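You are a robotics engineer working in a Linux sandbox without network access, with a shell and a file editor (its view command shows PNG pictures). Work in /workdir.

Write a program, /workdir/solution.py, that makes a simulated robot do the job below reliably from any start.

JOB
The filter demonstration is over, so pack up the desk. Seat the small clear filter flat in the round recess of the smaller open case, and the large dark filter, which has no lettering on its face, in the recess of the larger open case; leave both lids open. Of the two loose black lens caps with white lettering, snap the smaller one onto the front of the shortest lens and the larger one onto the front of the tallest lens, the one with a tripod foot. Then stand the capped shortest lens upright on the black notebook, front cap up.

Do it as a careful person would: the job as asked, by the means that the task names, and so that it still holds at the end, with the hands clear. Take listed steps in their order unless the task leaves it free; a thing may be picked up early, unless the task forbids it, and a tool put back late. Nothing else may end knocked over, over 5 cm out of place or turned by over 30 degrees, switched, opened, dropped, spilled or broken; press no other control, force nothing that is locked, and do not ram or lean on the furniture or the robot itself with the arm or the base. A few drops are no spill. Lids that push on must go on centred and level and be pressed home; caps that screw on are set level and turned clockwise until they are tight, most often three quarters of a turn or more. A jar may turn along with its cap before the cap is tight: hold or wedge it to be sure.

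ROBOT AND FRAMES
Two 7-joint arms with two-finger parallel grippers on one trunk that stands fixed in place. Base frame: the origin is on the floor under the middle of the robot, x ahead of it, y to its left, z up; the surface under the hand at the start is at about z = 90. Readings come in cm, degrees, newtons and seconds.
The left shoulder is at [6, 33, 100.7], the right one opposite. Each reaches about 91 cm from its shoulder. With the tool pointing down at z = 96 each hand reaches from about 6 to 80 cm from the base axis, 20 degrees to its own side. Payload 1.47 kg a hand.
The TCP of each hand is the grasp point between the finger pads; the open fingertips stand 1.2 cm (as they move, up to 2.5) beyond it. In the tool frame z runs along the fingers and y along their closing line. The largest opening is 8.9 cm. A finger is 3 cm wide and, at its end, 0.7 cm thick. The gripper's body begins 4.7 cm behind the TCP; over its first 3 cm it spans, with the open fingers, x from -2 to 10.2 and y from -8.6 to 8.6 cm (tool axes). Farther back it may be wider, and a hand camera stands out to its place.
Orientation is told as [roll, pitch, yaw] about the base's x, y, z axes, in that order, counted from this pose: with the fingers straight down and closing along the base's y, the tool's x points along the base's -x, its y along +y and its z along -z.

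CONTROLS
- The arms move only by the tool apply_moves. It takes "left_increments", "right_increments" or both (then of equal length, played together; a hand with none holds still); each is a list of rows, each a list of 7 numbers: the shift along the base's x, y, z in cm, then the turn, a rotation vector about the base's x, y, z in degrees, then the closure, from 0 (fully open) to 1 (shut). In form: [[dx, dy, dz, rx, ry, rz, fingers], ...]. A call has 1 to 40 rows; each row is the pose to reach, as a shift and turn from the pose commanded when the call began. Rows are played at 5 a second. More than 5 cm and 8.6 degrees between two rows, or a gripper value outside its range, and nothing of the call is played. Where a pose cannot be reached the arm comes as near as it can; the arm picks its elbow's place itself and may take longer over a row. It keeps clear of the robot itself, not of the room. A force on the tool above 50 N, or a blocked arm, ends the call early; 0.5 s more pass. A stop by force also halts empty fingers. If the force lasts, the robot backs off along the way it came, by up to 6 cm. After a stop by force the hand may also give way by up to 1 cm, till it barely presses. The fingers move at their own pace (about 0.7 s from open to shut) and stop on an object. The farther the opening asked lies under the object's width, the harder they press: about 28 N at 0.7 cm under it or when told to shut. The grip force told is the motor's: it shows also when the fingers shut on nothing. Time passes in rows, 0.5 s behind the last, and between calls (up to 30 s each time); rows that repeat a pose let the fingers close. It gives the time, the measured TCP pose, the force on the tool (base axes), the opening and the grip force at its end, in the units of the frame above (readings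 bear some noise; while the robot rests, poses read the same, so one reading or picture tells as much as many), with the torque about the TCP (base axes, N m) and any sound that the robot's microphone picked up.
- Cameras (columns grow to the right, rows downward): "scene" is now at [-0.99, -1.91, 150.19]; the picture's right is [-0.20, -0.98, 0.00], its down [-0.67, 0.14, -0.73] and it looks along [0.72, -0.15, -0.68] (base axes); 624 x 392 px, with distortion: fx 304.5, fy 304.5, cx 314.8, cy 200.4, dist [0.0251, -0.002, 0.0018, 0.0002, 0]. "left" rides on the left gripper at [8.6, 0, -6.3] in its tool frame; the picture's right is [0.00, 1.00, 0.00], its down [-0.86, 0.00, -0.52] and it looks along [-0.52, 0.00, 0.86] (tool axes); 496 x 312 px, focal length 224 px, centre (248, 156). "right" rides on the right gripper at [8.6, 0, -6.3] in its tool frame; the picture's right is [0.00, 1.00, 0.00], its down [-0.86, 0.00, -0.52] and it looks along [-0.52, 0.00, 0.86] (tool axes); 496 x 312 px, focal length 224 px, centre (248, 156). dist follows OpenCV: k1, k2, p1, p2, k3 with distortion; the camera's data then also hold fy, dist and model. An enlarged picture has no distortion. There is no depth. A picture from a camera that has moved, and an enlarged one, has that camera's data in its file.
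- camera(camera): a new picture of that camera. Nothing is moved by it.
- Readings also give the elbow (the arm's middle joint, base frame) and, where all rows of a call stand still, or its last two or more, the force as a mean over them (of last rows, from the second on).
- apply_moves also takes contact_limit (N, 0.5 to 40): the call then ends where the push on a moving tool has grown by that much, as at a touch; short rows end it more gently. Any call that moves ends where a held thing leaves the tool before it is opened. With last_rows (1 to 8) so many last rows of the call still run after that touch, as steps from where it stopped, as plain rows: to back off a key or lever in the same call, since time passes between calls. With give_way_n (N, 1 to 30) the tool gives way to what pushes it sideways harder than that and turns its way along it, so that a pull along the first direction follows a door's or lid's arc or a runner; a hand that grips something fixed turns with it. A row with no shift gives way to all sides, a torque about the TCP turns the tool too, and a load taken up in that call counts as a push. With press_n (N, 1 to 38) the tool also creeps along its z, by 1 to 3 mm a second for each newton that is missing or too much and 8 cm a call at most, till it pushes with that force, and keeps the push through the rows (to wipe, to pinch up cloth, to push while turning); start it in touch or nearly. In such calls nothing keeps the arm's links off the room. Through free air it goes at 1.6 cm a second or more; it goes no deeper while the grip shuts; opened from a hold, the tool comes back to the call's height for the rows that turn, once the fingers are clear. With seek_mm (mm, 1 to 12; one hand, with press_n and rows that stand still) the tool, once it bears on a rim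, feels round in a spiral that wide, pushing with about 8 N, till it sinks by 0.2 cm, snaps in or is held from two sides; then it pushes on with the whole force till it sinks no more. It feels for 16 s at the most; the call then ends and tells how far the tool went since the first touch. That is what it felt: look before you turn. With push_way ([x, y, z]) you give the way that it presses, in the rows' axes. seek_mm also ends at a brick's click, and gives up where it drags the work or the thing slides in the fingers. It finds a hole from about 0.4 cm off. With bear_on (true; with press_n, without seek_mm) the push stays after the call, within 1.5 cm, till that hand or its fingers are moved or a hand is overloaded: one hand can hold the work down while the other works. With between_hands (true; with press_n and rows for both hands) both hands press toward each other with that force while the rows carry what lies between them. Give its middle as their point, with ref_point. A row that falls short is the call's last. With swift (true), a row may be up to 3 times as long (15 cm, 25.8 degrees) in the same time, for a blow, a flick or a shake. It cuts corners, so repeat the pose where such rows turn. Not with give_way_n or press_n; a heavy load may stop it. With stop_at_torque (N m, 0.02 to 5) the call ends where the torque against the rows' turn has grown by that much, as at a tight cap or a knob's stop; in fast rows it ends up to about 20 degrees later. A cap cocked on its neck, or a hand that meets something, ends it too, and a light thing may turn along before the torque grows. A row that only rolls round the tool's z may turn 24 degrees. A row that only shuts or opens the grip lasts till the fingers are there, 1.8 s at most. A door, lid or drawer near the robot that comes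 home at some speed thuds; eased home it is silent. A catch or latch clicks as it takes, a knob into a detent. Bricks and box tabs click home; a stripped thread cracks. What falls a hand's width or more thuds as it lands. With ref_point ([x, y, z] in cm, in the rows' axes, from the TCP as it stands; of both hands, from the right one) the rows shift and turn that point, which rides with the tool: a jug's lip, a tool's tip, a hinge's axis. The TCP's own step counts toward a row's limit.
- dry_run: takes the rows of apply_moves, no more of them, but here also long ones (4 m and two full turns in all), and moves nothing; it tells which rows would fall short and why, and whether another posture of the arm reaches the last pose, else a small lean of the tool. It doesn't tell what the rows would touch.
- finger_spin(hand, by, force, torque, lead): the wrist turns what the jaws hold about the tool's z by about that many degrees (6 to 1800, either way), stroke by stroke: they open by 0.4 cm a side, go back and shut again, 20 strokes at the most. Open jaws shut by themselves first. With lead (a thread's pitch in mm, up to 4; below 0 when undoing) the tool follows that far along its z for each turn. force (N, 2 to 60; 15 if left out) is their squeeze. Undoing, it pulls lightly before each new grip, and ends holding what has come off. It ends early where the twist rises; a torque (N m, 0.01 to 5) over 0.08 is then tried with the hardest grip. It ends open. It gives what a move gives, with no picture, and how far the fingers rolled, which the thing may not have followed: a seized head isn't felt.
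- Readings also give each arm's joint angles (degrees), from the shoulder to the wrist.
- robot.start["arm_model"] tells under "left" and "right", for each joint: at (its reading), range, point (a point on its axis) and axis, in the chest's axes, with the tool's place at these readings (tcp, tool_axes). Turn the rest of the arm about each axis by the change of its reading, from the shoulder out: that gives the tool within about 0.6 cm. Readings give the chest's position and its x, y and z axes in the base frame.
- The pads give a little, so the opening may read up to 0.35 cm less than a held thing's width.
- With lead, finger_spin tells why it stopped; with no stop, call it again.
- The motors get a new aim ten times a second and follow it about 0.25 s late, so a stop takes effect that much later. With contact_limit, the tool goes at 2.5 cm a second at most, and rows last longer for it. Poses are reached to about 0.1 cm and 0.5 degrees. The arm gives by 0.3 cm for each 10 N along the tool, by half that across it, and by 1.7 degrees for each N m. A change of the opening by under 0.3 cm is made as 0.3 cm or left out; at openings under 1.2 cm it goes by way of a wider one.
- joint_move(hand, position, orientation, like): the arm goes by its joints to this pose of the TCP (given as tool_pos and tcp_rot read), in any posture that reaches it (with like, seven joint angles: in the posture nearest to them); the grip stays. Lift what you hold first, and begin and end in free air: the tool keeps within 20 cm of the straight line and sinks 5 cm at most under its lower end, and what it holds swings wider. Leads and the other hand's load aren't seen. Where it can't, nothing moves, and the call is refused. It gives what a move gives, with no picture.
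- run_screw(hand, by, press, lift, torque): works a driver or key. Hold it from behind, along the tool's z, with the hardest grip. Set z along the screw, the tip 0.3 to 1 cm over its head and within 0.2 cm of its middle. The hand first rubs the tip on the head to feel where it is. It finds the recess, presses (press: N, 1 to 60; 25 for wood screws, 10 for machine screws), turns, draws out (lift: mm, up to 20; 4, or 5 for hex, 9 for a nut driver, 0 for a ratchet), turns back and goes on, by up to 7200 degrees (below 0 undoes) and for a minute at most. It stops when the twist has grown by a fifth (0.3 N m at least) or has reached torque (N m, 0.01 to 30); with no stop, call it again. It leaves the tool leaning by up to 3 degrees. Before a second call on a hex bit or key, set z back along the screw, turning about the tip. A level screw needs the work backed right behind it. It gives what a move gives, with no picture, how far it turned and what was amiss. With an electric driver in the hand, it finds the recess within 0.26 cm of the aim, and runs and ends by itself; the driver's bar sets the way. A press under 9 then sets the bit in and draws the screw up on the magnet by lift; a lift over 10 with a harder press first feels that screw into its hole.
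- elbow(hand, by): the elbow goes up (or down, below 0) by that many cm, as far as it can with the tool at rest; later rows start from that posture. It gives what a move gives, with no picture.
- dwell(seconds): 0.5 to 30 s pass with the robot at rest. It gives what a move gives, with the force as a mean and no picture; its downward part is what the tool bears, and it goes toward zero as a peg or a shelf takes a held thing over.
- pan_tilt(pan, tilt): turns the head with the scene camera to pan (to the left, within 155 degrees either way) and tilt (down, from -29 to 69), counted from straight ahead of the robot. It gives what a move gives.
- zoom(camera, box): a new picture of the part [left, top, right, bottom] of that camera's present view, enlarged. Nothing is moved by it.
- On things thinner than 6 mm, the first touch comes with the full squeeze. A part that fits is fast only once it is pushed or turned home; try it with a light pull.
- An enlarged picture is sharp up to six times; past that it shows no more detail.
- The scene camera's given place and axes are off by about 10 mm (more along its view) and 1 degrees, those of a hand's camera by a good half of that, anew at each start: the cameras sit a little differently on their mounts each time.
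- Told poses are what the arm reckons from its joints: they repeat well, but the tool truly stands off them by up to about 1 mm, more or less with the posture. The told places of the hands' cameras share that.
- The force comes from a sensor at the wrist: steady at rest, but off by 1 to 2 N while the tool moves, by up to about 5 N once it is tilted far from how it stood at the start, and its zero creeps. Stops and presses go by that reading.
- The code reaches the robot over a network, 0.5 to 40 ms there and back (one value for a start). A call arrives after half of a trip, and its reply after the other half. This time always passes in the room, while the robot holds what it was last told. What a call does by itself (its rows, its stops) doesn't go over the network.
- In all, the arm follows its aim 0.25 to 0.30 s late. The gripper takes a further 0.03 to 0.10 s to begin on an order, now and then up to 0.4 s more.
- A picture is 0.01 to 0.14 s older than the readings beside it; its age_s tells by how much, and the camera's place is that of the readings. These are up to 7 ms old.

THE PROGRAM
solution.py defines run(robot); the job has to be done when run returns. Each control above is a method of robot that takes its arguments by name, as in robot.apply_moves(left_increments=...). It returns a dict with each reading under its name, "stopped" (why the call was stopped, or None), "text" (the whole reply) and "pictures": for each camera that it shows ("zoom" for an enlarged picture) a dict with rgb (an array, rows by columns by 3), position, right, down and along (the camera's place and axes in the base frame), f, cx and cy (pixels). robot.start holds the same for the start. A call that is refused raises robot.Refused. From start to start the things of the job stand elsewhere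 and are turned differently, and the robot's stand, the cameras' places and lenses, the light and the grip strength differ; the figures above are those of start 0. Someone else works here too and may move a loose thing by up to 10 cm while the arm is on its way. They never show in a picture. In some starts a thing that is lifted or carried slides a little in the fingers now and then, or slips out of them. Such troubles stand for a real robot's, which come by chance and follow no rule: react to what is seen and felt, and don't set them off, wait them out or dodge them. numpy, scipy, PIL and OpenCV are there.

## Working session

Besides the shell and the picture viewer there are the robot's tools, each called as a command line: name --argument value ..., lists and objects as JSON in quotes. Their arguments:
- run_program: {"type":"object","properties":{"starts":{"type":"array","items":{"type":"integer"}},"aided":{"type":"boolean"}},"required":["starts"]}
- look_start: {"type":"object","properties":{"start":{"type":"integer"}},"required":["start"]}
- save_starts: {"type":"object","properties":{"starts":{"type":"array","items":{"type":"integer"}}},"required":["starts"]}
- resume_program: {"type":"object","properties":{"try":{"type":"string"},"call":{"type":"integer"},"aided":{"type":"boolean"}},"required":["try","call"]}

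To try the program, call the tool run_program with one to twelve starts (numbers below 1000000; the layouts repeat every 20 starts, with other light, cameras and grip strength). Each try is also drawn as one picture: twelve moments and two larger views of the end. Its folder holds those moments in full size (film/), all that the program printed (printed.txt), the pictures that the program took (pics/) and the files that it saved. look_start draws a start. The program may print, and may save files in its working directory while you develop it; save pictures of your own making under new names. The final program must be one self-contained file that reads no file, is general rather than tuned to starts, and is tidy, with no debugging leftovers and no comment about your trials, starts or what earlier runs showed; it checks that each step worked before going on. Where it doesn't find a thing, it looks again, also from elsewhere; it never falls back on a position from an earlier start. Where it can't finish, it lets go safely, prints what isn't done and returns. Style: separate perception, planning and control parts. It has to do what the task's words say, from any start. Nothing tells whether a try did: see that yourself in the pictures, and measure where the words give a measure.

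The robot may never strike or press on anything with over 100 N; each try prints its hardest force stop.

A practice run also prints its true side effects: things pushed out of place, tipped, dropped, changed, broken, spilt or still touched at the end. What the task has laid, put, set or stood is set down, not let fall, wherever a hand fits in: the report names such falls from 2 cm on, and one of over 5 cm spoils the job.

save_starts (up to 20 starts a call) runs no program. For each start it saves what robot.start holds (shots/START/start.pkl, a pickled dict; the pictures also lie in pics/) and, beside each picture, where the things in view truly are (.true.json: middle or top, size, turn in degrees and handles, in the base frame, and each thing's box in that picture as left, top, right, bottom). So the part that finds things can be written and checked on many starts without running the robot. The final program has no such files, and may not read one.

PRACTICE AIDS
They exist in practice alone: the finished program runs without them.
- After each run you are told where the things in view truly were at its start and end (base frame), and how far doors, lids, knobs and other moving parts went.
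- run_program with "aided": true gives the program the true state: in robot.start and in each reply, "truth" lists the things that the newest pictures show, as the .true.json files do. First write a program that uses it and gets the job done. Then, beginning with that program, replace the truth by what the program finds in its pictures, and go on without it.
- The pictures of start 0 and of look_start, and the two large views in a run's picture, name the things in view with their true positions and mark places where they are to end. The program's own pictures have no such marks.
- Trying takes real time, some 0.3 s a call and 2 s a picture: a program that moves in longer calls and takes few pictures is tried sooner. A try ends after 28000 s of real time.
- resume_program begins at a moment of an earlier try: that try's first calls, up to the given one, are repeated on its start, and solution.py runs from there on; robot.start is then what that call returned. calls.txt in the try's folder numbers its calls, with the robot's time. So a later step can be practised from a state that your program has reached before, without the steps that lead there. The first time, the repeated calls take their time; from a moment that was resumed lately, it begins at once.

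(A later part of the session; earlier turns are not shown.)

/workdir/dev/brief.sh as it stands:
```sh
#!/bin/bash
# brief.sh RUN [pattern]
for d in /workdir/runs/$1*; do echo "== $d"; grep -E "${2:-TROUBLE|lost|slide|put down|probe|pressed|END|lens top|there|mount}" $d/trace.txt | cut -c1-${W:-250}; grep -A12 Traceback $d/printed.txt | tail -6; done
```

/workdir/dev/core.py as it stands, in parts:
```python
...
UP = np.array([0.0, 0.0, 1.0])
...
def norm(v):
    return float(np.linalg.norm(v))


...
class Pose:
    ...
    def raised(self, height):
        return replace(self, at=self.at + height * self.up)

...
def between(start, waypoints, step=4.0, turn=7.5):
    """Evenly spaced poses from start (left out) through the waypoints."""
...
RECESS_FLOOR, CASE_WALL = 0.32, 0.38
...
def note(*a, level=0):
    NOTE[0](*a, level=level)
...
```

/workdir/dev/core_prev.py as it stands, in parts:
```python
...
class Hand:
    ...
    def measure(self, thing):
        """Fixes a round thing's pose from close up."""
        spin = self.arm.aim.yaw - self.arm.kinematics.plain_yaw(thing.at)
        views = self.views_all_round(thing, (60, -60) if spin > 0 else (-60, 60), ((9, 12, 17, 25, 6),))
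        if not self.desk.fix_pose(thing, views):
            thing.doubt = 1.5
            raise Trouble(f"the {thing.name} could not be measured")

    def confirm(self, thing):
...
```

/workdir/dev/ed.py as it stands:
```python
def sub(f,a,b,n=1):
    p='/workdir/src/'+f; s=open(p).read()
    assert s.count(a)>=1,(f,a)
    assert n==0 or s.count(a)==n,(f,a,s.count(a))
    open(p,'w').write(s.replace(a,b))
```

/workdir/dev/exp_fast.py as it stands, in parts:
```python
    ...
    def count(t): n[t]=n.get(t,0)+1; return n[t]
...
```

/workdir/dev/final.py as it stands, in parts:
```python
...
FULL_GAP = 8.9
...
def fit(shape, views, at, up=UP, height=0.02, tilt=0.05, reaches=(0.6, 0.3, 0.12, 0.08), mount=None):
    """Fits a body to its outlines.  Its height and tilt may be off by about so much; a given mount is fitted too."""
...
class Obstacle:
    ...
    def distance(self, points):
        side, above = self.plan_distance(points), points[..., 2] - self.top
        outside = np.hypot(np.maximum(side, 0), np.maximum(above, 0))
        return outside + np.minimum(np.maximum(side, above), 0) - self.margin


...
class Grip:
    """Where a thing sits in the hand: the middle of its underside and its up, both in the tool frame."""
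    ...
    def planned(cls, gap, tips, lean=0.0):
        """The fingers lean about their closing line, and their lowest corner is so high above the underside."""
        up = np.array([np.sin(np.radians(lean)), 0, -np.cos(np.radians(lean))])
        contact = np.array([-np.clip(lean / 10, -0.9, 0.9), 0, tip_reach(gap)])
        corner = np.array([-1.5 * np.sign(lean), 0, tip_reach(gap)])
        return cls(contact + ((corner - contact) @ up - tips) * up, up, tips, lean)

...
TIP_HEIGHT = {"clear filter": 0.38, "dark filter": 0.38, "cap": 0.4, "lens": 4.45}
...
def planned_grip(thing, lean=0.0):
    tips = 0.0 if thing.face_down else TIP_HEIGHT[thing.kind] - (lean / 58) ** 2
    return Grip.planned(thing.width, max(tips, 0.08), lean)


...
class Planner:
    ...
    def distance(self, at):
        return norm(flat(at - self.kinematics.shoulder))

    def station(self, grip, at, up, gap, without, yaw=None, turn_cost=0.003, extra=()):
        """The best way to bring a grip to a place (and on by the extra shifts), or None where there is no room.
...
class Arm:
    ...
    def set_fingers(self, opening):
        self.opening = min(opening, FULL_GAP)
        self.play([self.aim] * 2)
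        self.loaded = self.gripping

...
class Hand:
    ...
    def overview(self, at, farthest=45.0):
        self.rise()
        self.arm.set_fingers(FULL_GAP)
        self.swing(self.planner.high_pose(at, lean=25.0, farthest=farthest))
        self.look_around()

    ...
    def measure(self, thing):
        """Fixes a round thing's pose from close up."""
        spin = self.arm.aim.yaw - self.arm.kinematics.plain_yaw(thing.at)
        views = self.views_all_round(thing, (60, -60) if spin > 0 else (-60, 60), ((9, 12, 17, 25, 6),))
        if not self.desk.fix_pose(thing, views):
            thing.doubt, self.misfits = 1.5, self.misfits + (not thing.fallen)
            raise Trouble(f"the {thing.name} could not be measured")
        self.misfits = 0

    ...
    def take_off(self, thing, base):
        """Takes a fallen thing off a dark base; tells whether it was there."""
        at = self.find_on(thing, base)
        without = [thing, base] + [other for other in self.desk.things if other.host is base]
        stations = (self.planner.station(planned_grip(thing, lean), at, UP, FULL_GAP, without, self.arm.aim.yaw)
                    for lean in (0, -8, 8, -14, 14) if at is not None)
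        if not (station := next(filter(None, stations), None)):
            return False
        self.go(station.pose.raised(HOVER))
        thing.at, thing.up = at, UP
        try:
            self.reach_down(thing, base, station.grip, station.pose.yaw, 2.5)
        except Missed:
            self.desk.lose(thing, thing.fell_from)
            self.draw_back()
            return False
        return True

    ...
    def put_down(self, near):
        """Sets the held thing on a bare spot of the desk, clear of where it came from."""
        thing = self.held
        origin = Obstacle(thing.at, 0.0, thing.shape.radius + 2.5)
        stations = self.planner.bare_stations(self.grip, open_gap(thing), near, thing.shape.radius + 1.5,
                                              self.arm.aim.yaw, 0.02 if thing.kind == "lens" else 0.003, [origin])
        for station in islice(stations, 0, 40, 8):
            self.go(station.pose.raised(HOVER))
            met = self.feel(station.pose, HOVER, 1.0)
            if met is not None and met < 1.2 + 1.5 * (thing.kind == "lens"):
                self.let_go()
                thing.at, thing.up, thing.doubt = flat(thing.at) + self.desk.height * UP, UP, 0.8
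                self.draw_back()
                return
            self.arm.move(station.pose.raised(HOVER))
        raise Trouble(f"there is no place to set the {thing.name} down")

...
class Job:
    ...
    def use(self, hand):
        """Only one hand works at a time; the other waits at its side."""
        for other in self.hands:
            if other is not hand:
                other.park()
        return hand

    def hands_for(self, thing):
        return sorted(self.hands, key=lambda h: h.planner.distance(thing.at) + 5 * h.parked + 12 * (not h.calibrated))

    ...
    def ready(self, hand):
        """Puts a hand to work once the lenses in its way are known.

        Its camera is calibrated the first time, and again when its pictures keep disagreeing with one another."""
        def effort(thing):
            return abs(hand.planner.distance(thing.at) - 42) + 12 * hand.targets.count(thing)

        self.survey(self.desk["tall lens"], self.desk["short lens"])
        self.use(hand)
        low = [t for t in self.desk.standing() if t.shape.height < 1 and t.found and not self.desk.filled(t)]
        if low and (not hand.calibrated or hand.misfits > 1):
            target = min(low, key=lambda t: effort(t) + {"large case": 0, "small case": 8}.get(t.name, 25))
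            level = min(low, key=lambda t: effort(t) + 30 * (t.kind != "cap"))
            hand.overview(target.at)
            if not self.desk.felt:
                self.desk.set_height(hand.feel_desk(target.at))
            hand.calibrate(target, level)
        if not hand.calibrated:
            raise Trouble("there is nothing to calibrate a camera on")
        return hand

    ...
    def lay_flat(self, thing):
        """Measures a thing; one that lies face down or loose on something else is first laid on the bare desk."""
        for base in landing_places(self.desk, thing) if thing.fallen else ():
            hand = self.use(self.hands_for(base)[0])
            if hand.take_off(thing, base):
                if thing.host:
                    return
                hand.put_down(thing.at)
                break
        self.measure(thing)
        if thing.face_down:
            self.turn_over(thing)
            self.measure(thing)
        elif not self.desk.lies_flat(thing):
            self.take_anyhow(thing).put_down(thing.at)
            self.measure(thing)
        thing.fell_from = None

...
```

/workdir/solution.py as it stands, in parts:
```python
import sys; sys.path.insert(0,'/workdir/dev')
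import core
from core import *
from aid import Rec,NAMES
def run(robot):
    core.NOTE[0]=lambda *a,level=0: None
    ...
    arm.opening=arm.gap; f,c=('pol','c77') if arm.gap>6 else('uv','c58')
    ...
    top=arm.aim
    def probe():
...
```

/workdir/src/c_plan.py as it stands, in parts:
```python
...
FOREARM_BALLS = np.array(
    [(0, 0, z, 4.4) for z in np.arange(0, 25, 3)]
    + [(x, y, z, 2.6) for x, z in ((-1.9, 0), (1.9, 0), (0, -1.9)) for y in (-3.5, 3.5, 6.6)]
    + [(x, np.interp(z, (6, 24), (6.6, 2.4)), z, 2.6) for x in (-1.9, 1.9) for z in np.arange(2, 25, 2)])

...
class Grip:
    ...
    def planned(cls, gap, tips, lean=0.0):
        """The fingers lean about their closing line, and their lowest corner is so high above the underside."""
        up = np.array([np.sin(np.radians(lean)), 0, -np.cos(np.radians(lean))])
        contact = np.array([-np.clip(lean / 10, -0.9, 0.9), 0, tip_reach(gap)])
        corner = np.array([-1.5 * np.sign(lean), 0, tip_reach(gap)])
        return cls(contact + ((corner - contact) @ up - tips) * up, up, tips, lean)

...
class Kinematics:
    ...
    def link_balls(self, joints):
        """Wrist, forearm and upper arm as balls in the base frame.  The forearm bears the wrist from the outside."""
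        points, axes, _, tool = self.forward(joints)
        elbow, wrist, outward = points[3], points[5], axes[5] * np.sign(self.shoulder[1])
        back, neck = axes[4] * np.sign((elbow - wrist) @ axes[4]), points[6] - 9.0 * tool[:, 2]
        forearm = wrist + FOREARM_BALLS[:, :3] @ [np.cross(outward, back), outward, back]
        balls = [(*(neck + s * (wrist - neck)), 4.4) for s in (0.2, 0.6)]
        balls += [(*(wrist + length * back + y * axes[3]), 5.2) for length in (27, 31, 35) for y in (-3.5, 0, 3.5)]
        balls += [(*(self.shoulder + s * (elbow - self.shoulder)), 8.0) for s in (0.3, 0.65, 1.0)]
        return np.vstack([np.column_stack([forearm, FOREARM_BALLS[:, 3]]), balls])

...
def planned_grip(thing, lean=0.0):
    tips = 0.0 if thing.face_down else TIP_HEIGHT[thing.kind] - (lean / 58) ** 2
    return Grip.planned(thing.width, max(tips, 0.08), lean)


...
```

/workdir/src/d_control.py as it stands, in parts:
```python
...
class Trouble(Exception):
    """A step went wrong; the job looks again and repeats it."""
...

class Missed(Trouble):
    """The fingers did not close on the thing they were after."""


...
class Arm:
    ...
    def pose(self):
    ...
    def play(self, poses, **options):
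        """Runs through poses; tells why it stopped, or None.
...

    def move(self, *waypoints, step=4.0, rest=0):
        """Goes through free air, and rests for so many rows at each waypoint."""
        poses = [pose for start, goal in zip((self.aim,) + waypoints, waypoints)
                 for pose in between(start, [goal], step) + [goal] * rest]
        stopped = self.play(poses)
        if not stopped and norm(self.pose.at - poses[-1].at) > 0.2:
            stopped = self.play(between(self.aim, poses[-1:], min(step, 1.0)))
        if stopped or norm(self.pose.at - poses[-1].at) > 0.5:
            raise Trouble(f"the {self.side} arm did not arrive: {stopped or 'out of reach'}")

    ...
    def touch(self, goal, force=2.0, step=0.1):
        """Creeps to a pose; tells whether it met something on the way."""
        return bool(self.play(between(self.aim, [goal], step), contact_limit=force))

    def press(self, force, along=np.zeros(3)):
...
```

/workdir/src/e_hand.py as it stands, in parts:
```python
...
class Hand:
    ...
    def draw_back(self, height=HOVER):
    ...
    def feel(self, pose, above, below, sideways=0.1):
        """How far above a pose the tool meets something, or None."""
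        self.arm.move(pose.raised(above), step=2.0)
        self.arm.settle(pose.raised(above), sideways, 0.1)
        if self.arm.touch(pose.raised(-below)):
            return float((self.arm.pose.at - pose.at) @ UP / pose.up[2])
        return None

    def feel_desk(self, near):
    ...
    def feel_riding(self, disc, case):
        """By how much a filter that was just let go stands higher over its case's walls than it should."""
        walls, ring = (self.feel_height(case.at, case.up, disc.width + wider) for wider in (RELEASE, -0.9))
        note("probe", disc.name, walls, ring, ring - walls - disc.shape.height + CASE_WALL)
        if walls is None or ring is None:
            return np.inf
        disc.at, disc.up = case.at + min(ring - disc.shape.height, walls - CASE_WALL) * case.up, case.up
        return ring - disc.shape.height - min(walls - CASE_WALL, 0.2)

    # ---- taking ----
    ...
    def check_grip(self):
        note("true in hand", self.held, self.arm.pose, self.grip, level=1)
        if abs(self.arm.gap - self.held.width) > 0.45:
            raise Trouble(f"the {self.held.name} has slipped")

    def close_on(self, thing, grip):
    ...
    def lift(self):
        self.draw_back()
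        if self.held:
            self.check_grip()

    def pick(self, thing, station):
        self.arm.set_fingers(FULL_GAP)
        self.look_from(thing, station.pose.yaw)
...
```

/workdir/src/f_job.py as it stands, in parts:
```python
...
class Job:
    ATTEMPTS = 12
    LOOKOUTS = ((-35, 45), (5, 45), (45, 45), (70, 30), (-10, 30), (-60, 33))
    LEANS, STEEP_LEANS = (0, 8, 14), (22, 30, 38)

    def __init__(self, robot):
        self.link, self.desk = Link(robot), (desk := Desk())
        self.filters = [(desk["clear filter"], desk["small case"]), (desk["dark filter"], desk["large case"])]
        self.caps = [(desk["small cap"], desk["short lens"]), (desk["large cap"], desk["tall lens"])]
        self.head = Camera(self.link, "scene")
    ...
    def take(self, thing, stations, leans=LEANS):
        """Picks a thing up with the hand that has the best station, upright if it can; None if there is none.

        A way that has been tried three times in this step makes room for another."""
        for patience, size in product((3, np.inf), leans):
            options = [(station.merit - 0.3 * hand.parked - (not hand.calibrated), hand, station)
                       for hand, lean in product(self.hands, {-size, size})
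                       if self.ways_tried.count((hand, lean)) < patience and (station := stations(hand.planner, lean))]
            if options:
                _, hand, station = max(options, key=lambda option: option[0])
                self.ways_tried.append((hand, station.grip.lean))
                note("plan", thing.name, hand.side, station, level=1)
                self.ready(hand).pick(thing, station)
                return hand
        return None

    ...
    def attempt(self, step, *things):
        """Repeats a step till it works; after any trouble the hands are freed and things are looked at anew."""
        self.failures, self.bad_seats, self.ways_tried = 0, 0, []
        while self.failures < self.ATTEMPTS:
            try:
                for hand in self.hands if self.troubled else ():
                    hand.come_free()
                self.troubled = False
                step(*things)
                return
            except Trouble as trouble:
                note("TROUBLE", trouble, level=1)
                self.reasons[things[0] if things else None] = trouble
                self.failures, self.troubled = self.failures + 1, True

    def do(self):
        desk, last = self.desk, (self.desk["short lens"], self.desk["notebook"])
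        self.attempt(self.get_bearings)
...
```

```bash
cd /workdir && sed -n 330,546p src/b2_things.py; cat dev/runner.py; cat dev/b.sh
```

```text
    return grid, cv2.morphologyEx(light, cv2.MORPH_TOPHAT, cv2.getStructuringElement(cv2.MORPH_ELLIPSE, (17, 17)))


def lettering(view, disc):
    """How much a light line of text stands out across the middle of a dark disc."""
    (grid, strokes), best = light_strokes(view, disc), 0.0
    for angle in range(0, 180, 10):
        along, across = grid @ heading(angle), np.abs(grid @ heading(angle + 90))
        band = [strokes[(across < 0.15) & (abs(along - part) < 0.09)].mean() for part in (-0.3, -0.15, 0.15, 0.3)]
        beside = strokes[(abs(across - 0.45) < 0.075) & (abs(along) < 0.45)].mean()
        best = max(best, float(min(band) - beside))
    return best


def centred_on_text(view, cap):
    """How much a cap's face shows text and nothing around it, and its place with the text in the middle."""
    for _ in range(4):
        grid, strokes = light_strokes(view, cap)
        spread = np.linalg.norm(grid, axis=-1)
        text = np.maximum(strokes[spread < 0.6] - strokes[spread < 0.6].max() / 3, 0) + 1e-9
        cap = replace(cap, at=cap.at + cap.shape.radius * text @ grid[spread < 0.6] / text.sum())
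    return lettering(view, cap) - 2 * strokes[(spread > 0.6) & (spread < 0.75)].mean(), cap.at


def lettered_place(views, cap, within):
    """Where all pictures show a cap's lettering, near a guess and as high as that; or None.

    It has to be plainer than what the glass of an open lens mirrors."""
    reach = within / cap.shape.radius
    grids, maps = zip(*(light_strokes(view, cap, reach + 0.75) for view in views))
    strokes = np.min([cv2.GaussianBlur(values, (0, 0), 13) for values in maps], axis=0)
    peaks = (strokes == maximum_filter(strokes, 21)) & (np.linalg.norm(grids[0], axis=-1) < reach)
    best, place = 1.8 * LETTERING, None
    for peak in grids[0][peaks][np.argsort(-strokes[peaks])[:12]]:
        guess = replace(cap, at=cap.at + cap.shape.radius * peak)
        merits, places = zip(*(centred_on_text(view, guess) for view in views))
        note("lettered", np.round(merits, 2), np.round(places, 1).tolist(), level=1)
        if min(merits) > best and norm(np.ptp(places, axis=0)) < 1.0:
            best, place = min(merits), np.mean(places, axis=0)
    return place


def darkened_place(views, disc, within, others):
    """Where a disc near a guess is dark all over and accounts for most darkness that no other thing does; or None."""
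    radius = disc.shape.radius
    x, y = np.meshgrid(*[np.arange(-within - radius, within + radius, 0.06)] * 2)
    grid, spread, evidence = (disc.at + disc.top) / 2 + np.dstack([x, y, 0 * x]), np.hypot(x, y), []
    for view in views:
        explained = np.zeros_like(view.covered)
        for other in others:
            if other.kind != "clear filter":
                hole = other.shape.mask(view, other.at) if other.kind == "case" else 0
                explained |= view.hull_mask(other.hulls()) > hole
        red = cv2.GaussianBlur(view.rgb[..., 0], (0, 0), 0.6)
        dark = (2 * ramp(red / np.percentile(red, 80), 0.38, 0.24) - 1) * (view.covered == 0)
        evidence.append(view.sample(np.float32(np.where(explained, np.minimum(dark, 0), dark)), view.project(grid), 0))
    opaque = np.float32((spread < radius) & (spread > (radius - RIM) * (disc.kind == "clear filter")))
    scores = cv2.filter2D(np.mean(evidence, axis=0), -1, opaque / opaque.sum()) * (spread < within)
    note("darkened", float(scores.max()), grid[scores == scores.max()][0].round(2), level=1)
    if scores.max() < 0.12:
        return None
    return flat(grid[scores > scores.max() - 0.02].mean(0)) + disc.at[2] * UP


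class Desk:
    """What is known of the things on the desk."""
    FARTHEST_MOVE = 15.0
    PARTLY_SEEN = 3.5

    def __init__(self):
        self.height, self.felt, self.things, self.search, self.seen = 90.0, False, desk_things(), None, []

    def __getitem__(self, name):
        return next(thing for thing in self.things if thing.name == name)

    def present(self, *without):
        return [t for t in self.things if t.at is not None and not t.held and all(t.name != o.name for o in without)]

    def standing(self, *without):
        return [t for t in self.present(*without) if not t.host]

    def set_height(self, height):
        note("desk height", height)
        for thing in self.present():
            thing.at = thing.at + (height - self.height) * UP
        self.height, self.felt = height, True

    def lose(self, thing, place):
        """Notes that a thing has fallen from a place, or may have."""
        thing.fell_from, thing.at, thing.up = place, flat(place) + self.height * UP, UP
        thing.held, thing.host, thing.lost, thing.doubt = False, None, True, 2.0

    def filled(self, thing):
        return any(other.host is thing for other in self.things)

    def take_in(self, view, doubt):
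        """Confirms known things in a wide picture, then looks in what is left for the unknown and the moved."""
        search, open_questions, self.seen = Search(view, self.height), [], []
        for thing in self.things:
            if thing.fallen and thing.shape.low and (match := self.match_fallen(thing, view)):
                self.adopt(search, thing, match, doubt)
        for thing in self.things:
            if thing.held or thing in self.seen or (thing.host and thing.kind != "lens"):
                continue
            if thing.host or (thing.kind == "case" and self.filled(thing)):
                search.leave_out(thing)
            elif thing.at is not None and (match := search.match(thing, min(thing.doubt + doubt + 0.8, 5.0), 0.45)):
                self.adopt(search, thing, match, doubt)
            else:
                open_questions.append(thing)
        while matches := [(match, thing) for thing in open_questions if thing not in self.seen
                          if (match := search.match(thing, self.FARTHEST_MOVE if thing.found else None))]:
            match, thing = max(matches, key=lambda pair: pair[0].quality)
            self.adopt(search, thing, match, doubt)
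        for thing in open_questions:
            if thing.found and thing not in self.seen:
                search.leave_out(thing, min(thing.doubt + doubt, 1.0))
        self.search = search

    def match_fallen(self, thing, view):
        """Looks for a cap or filter near where it fell, also on the cases and the notebook."""
        search = Search(view, self.height)
        for other in self.present(thing):
            if other.kind not in ("case", "book"):
                search.leave_out(other)
        match = search.match(thing, self.FARTHEST_MOVE if thing.lost else thing.doubt + 2.0, 0.5)
        lenses = [other for other in self.present() if other.kind == "lens" and other.found]
        return match if match and all(norm(flat(match.guess.at - lens.at)) > 5 for lens in lenses) else None

    def adopt(self, search, thing, match, doubt):
        """Takes over where a picture shows a thing, unless its place is known better."""
        guess, calibrated = match.guess, doubt < 1
        doubt = doubt if match.whole else max(doubt, self.PARTLY_SEEN)
        moved = not thing.found or norm(flat(guess.at - thing.at)) > thing.doubt + doubt + 0.8
        if moved or doubt <= thing.doubt:
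            thing.at, thing.up, thing.yaw, thing.doubt = guess.at, UP, guess.yaw, doubt
            if thing.kind == "case":
                thing.yaw = search.lid_direction(thing)
        if thing.shape is TALL_LENS:
            votes = search.foot_votes(thing) if calibrated else 0.5 * search.foot_votes(guess)
            thing.foot_votes = votes if moved else thing.foot_votes + votes
            thing.yaw = float(FOOT_YAWS[thing.foot_votes.argmax()])
            note("foot", thing.yaw, thing.foot_votes.max(), FOOT_YAWS[votes.argmax()], votes.max(), level=1)
        search.leave_out(replace(guess, yaw=thing.yaw))
        self.seen.append(thing)
        thing.lost = False
        note("seen", thing.name, round(match.quality, 2), guess.at.round(2), round(thing.yaw), "MOVED" * moved, level=1 - moved)

    def lies_flat(self, thing):
        return thing.at[2] - self.height - thing.rest_height < 0.17

    def recognise(self, thing, view, settle=True):
        """Whether a close picture shows a thing about where it should be; if so, it is put where it shows."""
        freedom = (0.1, 0.05) if thing.kind == "lens" and settle and not thing.fallen else (0.5, 4.0)
        found = fit(thing.shape, [view], thing.at, thing.up, *freedom, (min(thing.doubt, 1.5) + 0.6, 0.6, 0.3, 0.15))
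        note("recognise", thing.name, found.at.round(2), round(found.support, 2), round(found.seen, 2), level=1)
        if found.support < 0.5 or found.seen < 0.4:
            return False
        if settle:
            thing.at, thing.up, thing.doubt = found.at, found.up, min(thing.doubt, 0.5)
        return True

    def fix_mount(self, thing, views, mount):
        """Fits a camera's mount to its pictures of one thing, but for its place along the tool."""
        found = fit(thing.shape, views, thing.at, UP, 0.02, 5.0 if thing.kind == "case" else 0.05,
                    (1.4, 0.9, 0.5, 0.3, 0.12, 0.08), mount)
        note("mount", mount.error.round(3), thing, found)
        if found.support < 0.6:
            mount.error = np.zeros(6)
            return False
        thing.at, thing.up, thing.doubt = found.at, found.up, 0.4
        return True

    def fix_mount_height(self, thing, views, mount):
        """Fits a camera's place along the tool to its pictures of a thing that lies flat."""
        found = fit(thing.shape, views, thing.at, UP, 1.0, reaches=(0.9, 0.5, 0.3, 0.12, 0.08))
        note("mount height", thing, found)
        if found.support > 0.5:
            mount.error[:3] += (self.height + thing.rest_height - found.at[2]) * UP @ views[0].told_axes
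        return found.support > 0.5

    def fix_pose(self, thing, views):
        """Fits place, height and tilt to close pictures from several sides, which also show a fallen cap's side."""
        if thing.kind == "cap" and thing.fallen:
            if (max(lettering(view, thing) for view in views) < LETTERING) != thing.face_down:
                thing.turn_over()
        found = max((fit(thing.shape, views, thing.at, thing.up, 0.5, 5.0, (first, first / 2, 0.12, 0.08))
                     for first in (0.6, 0.3)), key=lambda result: result.support)
        level = fit(thing.shape, views, flat(found.at) + (self.height + thing.rest_height) * UP)
        note("measured", thing, found, level)
        if tilt_of(found.up) < 7 if thing.kind == "lens" else self.lies_flat(replace(thing, at=found.at)):
            found = level
        if found.support < (0.4 if thing.fallen else 0.5):
            return False
        thing.at, thing.up, thing.doubt, thing.lost = found.at, found.up, 0.1, False
        return True

    def fix_place(self, thing, view):
        """Sharpens a measured thing's place by one more picture, unless it is no longer there."""
        found = fit(thing.shape, [view], thing.at, thing.up, reaches=(0.4, 0.15, 0.08))
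        note("confirmed", thing, found)
        if found.support < 0.5 or found.support * found.seen < 0.2 or norm(found.at - thing.at) > 0.4:
            return False
        thing.at = found.at
        return True

    def still_there(self, book, view):
        """Whether the part of the notebook that a picture shows is where it was."""
        score = Search(view, self.height).score_book(book, book.at[None], book.yaw, 0.2)[0]
        note("notebook there", score)
        return not score < 0.6

    def cluttered(self, points):
        """For each point, how far the last wide picture shows something unknown there, or no desk (0 to 1)."""
        pixels = self.search.view.project(points[None])
        dark = np.nan_to_num(self.search.view.sample(self.search.maps["dark"], pixels))
        return np.maximum(dark, self.search.view.sample(self.search.desk, pixels, 1) == 0)[0]
import sys; sys.path.insert(0,'/workdir/dev')
from trace_run import traced
def run(robot): traced(robot)
#!/bin/bash
W=${W:-260} /workdir/dev/brief.sh $1 "${2:-TROUBLE|END|probe|pressed|fell|put down|on top|slide}" | sed 's/; the commanded pose.*//; s/clear filter/CF/g; s/dark filter/DF/g; s/ arm did not arrive: stopped in row//; s/  */ /g; s#/workdir/runs/##'
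```

```bash
cd /workdir/dev && cat > /tmp/e1.py <<'EOF'
from ed import sub
# A
sub('d_control.py', '''class Missed(Trouble):''', '''class Slipped(Trouble):
    """A thing has left the fingers."""


class Missed(Trouble):''')
sub('d_control.py', '''        if stopped or norm(self.pose.at - poses[-1].at) > 0.5:
''', '''        self.check_load(stopped)
        if stopped or norm(self.pose.at - poses[-1].at) > 0.5:
''')
sub('d_control.py', '''    def move(self, *waypoints, step=4.0, rest=0):''', '''    def check_load(self, stopped):
        if stopped and "left the tool" in stopped:
            raise Slipped(f"the {self.side} hand lost what it held")

    def move(self, *waypoints, step=4.0, rest=0):''')
sub('d_control.py', '''        return bool(self.play(between(self.aim, [goal], step), contact_limit=force))
''', '''        stopped = self.play(between(self.aim, [goal], step), contact_limit=force)
        self.check_load(stopped)
        return bool(stopped)
''')
sub('e_hand.py', '''        if self.arm.touch(pose.raised(-below)):
            return float((self.arm.pose.at - pose.at) @ UP / pose.up[2])
        return None
''', '''        met = self.arm.touch(pose.raised(-below))
        self.check_grip()
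        return float((self.arm.pose.at - pose.at) @ UP / pose.up[2]) if met else None
''')
sub('e_hand.py', '''        note("true in hand", self.held, self.arm.pose, self.grip, level=1)
        if abs(self.arm.gap - self.held.width) > 0.45:
            raise Trouble(f"the {self.held.name} has slipped")
''', '''        if self.held and abs(self.arm.gap - self.held.width) > 0.45:
            raise Slipped(f"the {self.held.name} has slipped")
''')
sub('e_hand.py', '''        self.draw_back()
        if self.held:
            self.check_grip()
''', '''        self.draw_back()
        self.check_grip()
''')
sub('e_hand.py', '''            self.check_grip()
            return pose
''', '''            self.check_grip()
            note("true in hand", self.held, self.arm.pose, self.grip, level=1)
            return pose
''')
sub('f_job.py', 'ATTEMPTS = 12', 'ATTEMPTS = 16')
sub('f_job.py', '''        while self.failures < self.ATTEMPTS:
            try:
''', '''        while self.failures < self.ATTEMPTS:
            ways_before = list(self.ways_tried)
            try:
''')
sub('f_job.py', '''                self.failures, self.troubled = self.failures + 1, True
''', '''                self.failures, self.troubled = self.failures + 1, True
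                if isinstance(trouble, (Slipped, Moved)):
                    self.ways_tried = ways_before
''')
sub('f_job.py', '''A way that has been tried three times in this step makes room for another."""''', '''A way that has failed three times in this step, and not by chance, makes room for another."""''')
# B
sub('e_hand.py', '''        """By how much a filter that was just let go stands higher over its case's walls than it should."""''', '''        """How much too high a filter that was just let go stands over its case's walls; endless if they are amiss."""''')
sub('e_hand.py', '''        if walls is None or ring is None:
            return np.inf
''', '''        if walls is None or ring is None or abs(walls - CASE_WALL) > 0.3:
            return np.inf
''')
sub('e_hand.py', '''        return ring - disc.shape.height - min(walls - CASE_WALL, 0.2)
''', '''        riding = ring - disc.shape.height - np.clip(walls - CASE_WALL, -0.1, 0.2)
        return riding if riding > -0.2 else np.inf
''')
# D
sub('c_plan.py', '[(0, 0, z, 4.4) for z in np.arange(0, 25, 3)]', '[(0, 0, z, 4.1) for z in np.arange(0, 25, 3)]')
sub('c_plan.py', '[(x, y, z, 2.6) for x, z in', '[(x, y, z, 2.3) for x, z in')
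sub('c_plan.py', '(6.6, 2.4)), z, 2.6) for x', '(6.6, 2.4)), z, 2.3) for x')
sub('c_plan.py', '(wrist - neck)), 4.4) for s', '(wrist - neck)), 4.1) for s')
# E
sub('c_plan.py', 'TIP_HEIGHT[thing.kind] - (lean / 58) ** 2', 'TIP_HEIGHT[thing.kind] - abs(lean) / 100')
sub('c_plan.py', 'np.clip(lean / 10, -0.9, 0.9)', 'np.clip(lean / 7, -1.1, 1.1)')
EOF
PYTHONPATH=. python3 /tmp/e1.py; cat feas.py | head -60; grep -n "note(" ../src/*.py | wc -l; cat trace_run.py | head -120
```

```text
import re,importlib.util
from show import *
import core as new
spec=importlib.util.spec_from_file_location('old',sorted(glob.glob('/workdir/dev/core_prev.py'))[0]); old=importlib.util.module_from_spec(spec); sys.modules['old']=old; spec.loader.exec_module(old)
runs={}
for f in sorted(glob.glob('/workdir/runs/0[34]*_start*/trace.txt')):
    t=open(f).read(); m=re.search(r'#(\d+) plan clear filter',t)
    if m and 'plan short lens' in t: runs[int(f.split('start')[1].split('/')[0])%20]=(f,int(m[1]))
for k in sorted(runs):
    f,n=runs[k]; l=pickle.load(open(f.replace('trace.txt','log.pkl'),'rb'))[n-1]; st=pickle.load(open(f'/workdir/shots/{k}/start.pkl','rb'))
    line=[]
    for a,b in(('clear filter','small case'),('dark filter','large case'),('small cap','short lens'),('large cap','tall lens'),('short lens','notebook')):
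        res=[]
        for M in(old,new):
            D=M.Desk()
            for t in D.things:
                x=l['T'].get(TN.get(t.name))
                if x:
                    c=np.array(x.get('top',x.get('centre')),float); t.at=flat(c)+(90+t.rest_height)*UP; t.doubt=.1
                    t.yaw=x['yaw']-(90 if t.kind=='case' else 0); t.foot_votes=t.foot_votes+5
            P={s:M.Planner(M.Kinematics(st['arm_model'][s],st['chest position'],st['chest axes']),D,None) for s in('left','right')}
            r='none'
            for size in(0,8,14):
                o=[(s.merit,h[0],le) for h in P for le in{-size,size} if (s:=P[h].transfer(D[a],D[b],le))]
                if o: m=max(o); r=f'{m[1]}{m[2]}:{m[0]:.1f}'; break
            res.append(r)
        line.append(res[0] if res[0]==res[1] else '['+'>'.join(res)+']')
    print(k,' '.join(line),flush=True)
35
"""development runner: the program itself does not see the truth; the trace compares with it"""
import sys,time,pickle,traceback; sys.path.insert(0,'/workdir/dev')
import core
from core import *
from aid import Rec
TN={'notebook':'notebook','tall lens':'telephoto zoom lens','large case':'77mm polarizing filter case','small case':'58mm UV filter case','short lens':'standard prime lens','large cap':'telephoto zoom front cap','dark filter':'77mm polarizing filter','small cap':'standard prime front cap','clear filter':'58mm UV filter'}
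MID={'clear filter':.335,'dark filter':.22,'small cap':.39,'large cap':.39,'short lens':3.55}
def traced(robot,main=None,LEVEL=-1):
    rec=Rec(robot); full=open('trace.txt','w')
    def tr(n):
        t=rec.T.get(TN.get(n)); return None if t is None else (np.array(t.get('top',t.get('centre')),float),t)
    def hook(*a,level=0):
        out=[]; thing=None
        if a[0]=='true in hand':
            _,th,pose,g=a; t=tr(th.name); c=t[0].copy(); c[2]=(t[1]['foot_top_z'][0]+t[1]['foot_top_z'][1])/2 if 0 else c[2]
            a=('   true-grip',((c-(MID[th.name])*pose.axes@g.up-pose.at)@pose.axes-g.at).round(2),'tilt',t[1]['tilt'])
        for x in a:
            if isinstance(x,Thing):
                thing=x; out.append(x.name); rec.log[-1].setdefault('thing',x.name); t=tr(x.name)
                if t: out.append(f"[{t[0][0]} {t[0][1]} t{t[1].get('tilt')} z{t[1].get('foot_top_z',[0])[0]} y{t[1].get('yaw')}]")
            elif isinstance(x,Fit):
                t=tr(thing.name) if thing else None; e=x.at-(flat(t[0]) if t else 0)
                out.append(f'({e[0]:.2f},{e[1]:.2f},{e[2]:.2f} t{tilt_of(x.up):.1f} s{x.support:.2f} v{x.seen:.2f})')
            elif isinstance(x,Station): out.append(f'(merit {x.merit:.2f} yaw {x.pose.yaw:.0f} lean {tilt_of(x.pose.up):.0f})')
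            elif isinstance(x,Hand): pass
            elif isinstance(x,(float,np.floating)): out.append(f'{x:.2f}')
            else: out.append(str(x).replace('np.float64',''))
        line=f"{rec.last.get('time_s',0):.0f}s #{len(rec.log)} "+' '.join(out); print(line,file=full,flush=True)
        if level<=LEVEL: print(line[:150])
    ofit=core.fit; calls=[]
    def fit_(shape,views,at,up=UP,*a,**k):
        r=ofit(shape,views,at,up,*a,**k); return r
    oz=core.Camera.zoom
    def z(self,points=None):
        v=oz(self,points); rec.log[-1]['view']=v; rec.log[-1]['by']=[f.name for f in traceback.extract_stack()[-6:-1]]; return v
    core.Camera.zoom=z
    core.NOTE[0]=hook; t0=time.process_time()
    def full_run(r):
        J=core.Job(r); J.do(); J.head.zoom()
    try: (main or full_run)(rec)
    except Exception: print(traceback.format_exc()[-1500:])
    finally:
        print('cpu',round(time.process_time()-t0),'pics',len(rec.log))
        for l in rec.log:
            if 'view' in l: v=l.pop('view'); l['err']=v.mount.error; l['gains']=v.mount.gains; l['covered']=np.packbits(v.covered>0)
        rec.save()
        T=rec.T; o=[]
        for a,b in(('clear filter','small case'),('dark filter','large case'),('small cap','short lens'),('large cap','tall lens'),('short lens','notebook')):
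            try: f,k=T[TN[a]],T[TN[b]]; o.append(f"{a}: {(np.array(f['centre'])-k['centre']).round(1)} t{f['tilt']}/{k['tilt']} z{f['foot_top_z']}")
            except Exception: o.append(a+' ?')
        print('END',' | '.join(o),file=full,flush=True)
```

```bash
cd /workdir/dev && cat > /tmp/e2.py <<'EOF'
from ed import sub
sub('e_hand.py', '''        thing = self.held
        if thing and not self.arm.gripping:
''', '''        thing = self.held
        if thing:
            self.arm.set_fingers(self.arm.opening)
        if thing and not self.arm.gripping:
''')
# F
sub('e_hand.py', '''        stations = (self.planner.station(planned_grip(thing, lean), at, UP, FULL_GAP, without, self.arm.aim.yaw)
                    for lean in (0, -8, 8, -14, 14) if at is not None)
''', '''        grips = [Grip.planned(thing.width, TIP_HEIGHT[thing.kind], lean) for lean in (0, -8, 8) if at is not None]
        stations = (self.planner.station(grip, at, UP, FULL_GAP, without, self.arm.aim.yaw) for grip in grips)
''')
sub('f_job.py', '''            hand = self.use(self.hands_for(base)[0])
            if hand.take_off''', '''            hand = self.use(self.hands_for(base)[0])
            hand.overview(base.at)
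            if hand.take_off''')
# G
sub('e_hand.py', '''            thing.doubt, self.misfits = 1.5, self.misfits + (not thing.fallen)
''', '''            thing.doubt = 1.5
            self.misfits += 0 if thing.fallen else {"lens": 1.0, "case": 0.25}.get(thing.kind, 0.5)
''')
sub('f_job.py', 'hand.misfits > 1)', 'hand.misfits >= 1)')
sub('f_job.py', '''            return abs(hand.planner.distance(thing.at) - 42) + 12 * hand.targets.count(thing)
''', '''            distance = hand.planner.distance(thing.at)
            return abs(distance - 42) + 2 * max(distance - 62, 0) + 12 * hand.targets.count(thing)
''')
sub('b2_things.py', '''        found = fit(thing.shape, views, thing.at, UP, 0.02, 5.0 if thing.kind == "case" else 0.05,
''', '''        error_before = mount.error.copy()
        found = fit(thing.shape, views, thing.at, UP, 0.02, 5.0 if thing.kind == "case" else 0.05,
''')
sub('b2_things.py', 'mount.error = np.zeros(6)', 'mount.error = error_before')
EOF
PYTHONPATH=. python3 /tmp/e2.py; cd /workdir; bash dev/build.sh; python3 dev/lint.py dev/final.py; cd dev; timeout 550 python3 feas.py
```

```text
unused def run 2296
undefined set()
0 r0:4.0 r0:4.4 r0:3.7 l0:4.3 r0:3.9
1 l0:3.8 r0:4.1 l0:3.9 l0:4.2 r0:4.3
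2 [l0:4.1>l0:4.0] r0:4.2 l0:4.0 l0:4.2 r0:4.3
3 l0:4.3 l0:4.1 r0:4.0 l0:4.2 r0:4.2
4 [r0:3.7>l0:3.7] r0:4.4 l0:3.8 l0:4.3 r0:4.0
5 [l0:3.1>l0:2.5] r0:4.3 r0:4.0 l0:4.2 r0:4.1
6 [l0:3.9>l0:3.6] r0:4.4 r0:3.9 l0:4.2 r0:4.1
7 [l0:3.7>l0:3.5] r0:4.1 r0:3.7 l0:4.2 r0:4.3
8 l0:3.1 r0:4.4 l0:4.0 l0:4.2 r0:3.9
9 [l0:4.3>l0:3.8] l0:4.3 l0:4.0 l0:4.3 l0:4.2
10 [l0:4.0>l0:3.7] r0:4.4 l0:3.8 l0:4.3 r0:4.0
11 l0:4.3 r0:3.3 r0:3.9 l0:4.2 r0:4.3
12 l0:4.4 r0:3.3 r0:3.8 l8:4.2 r0:4.1
13 [l0:3.2>l0:3.0] l0:4.2 l0:4.0 l0:4.2 r0:4.2
14 l0:4.0 r0:4.4 r0:3.7 l0:4.3 r0:3.9
15 l0:4.1 r0:4.2 l0:4.0 l0:4.2 r0:4.0
16 [l0:4.0>l0:3.8] r0:4.3 r0:3.9 l0:4.2 r0:4.1
17 l0:4.1 r0:4.4 r0:3.9 l0:4.2 r0:4.1
18 r0:3.9 r0:4.4 r0:3.8 l0:4.3 r0:4.2
19 l0:3.9 r0:4.3 l0:3.8 l0:4.3 r0:3.9
```

```bash
cd /workdir && cp dev/runner.py solution.py
```

```text
(no output)
```

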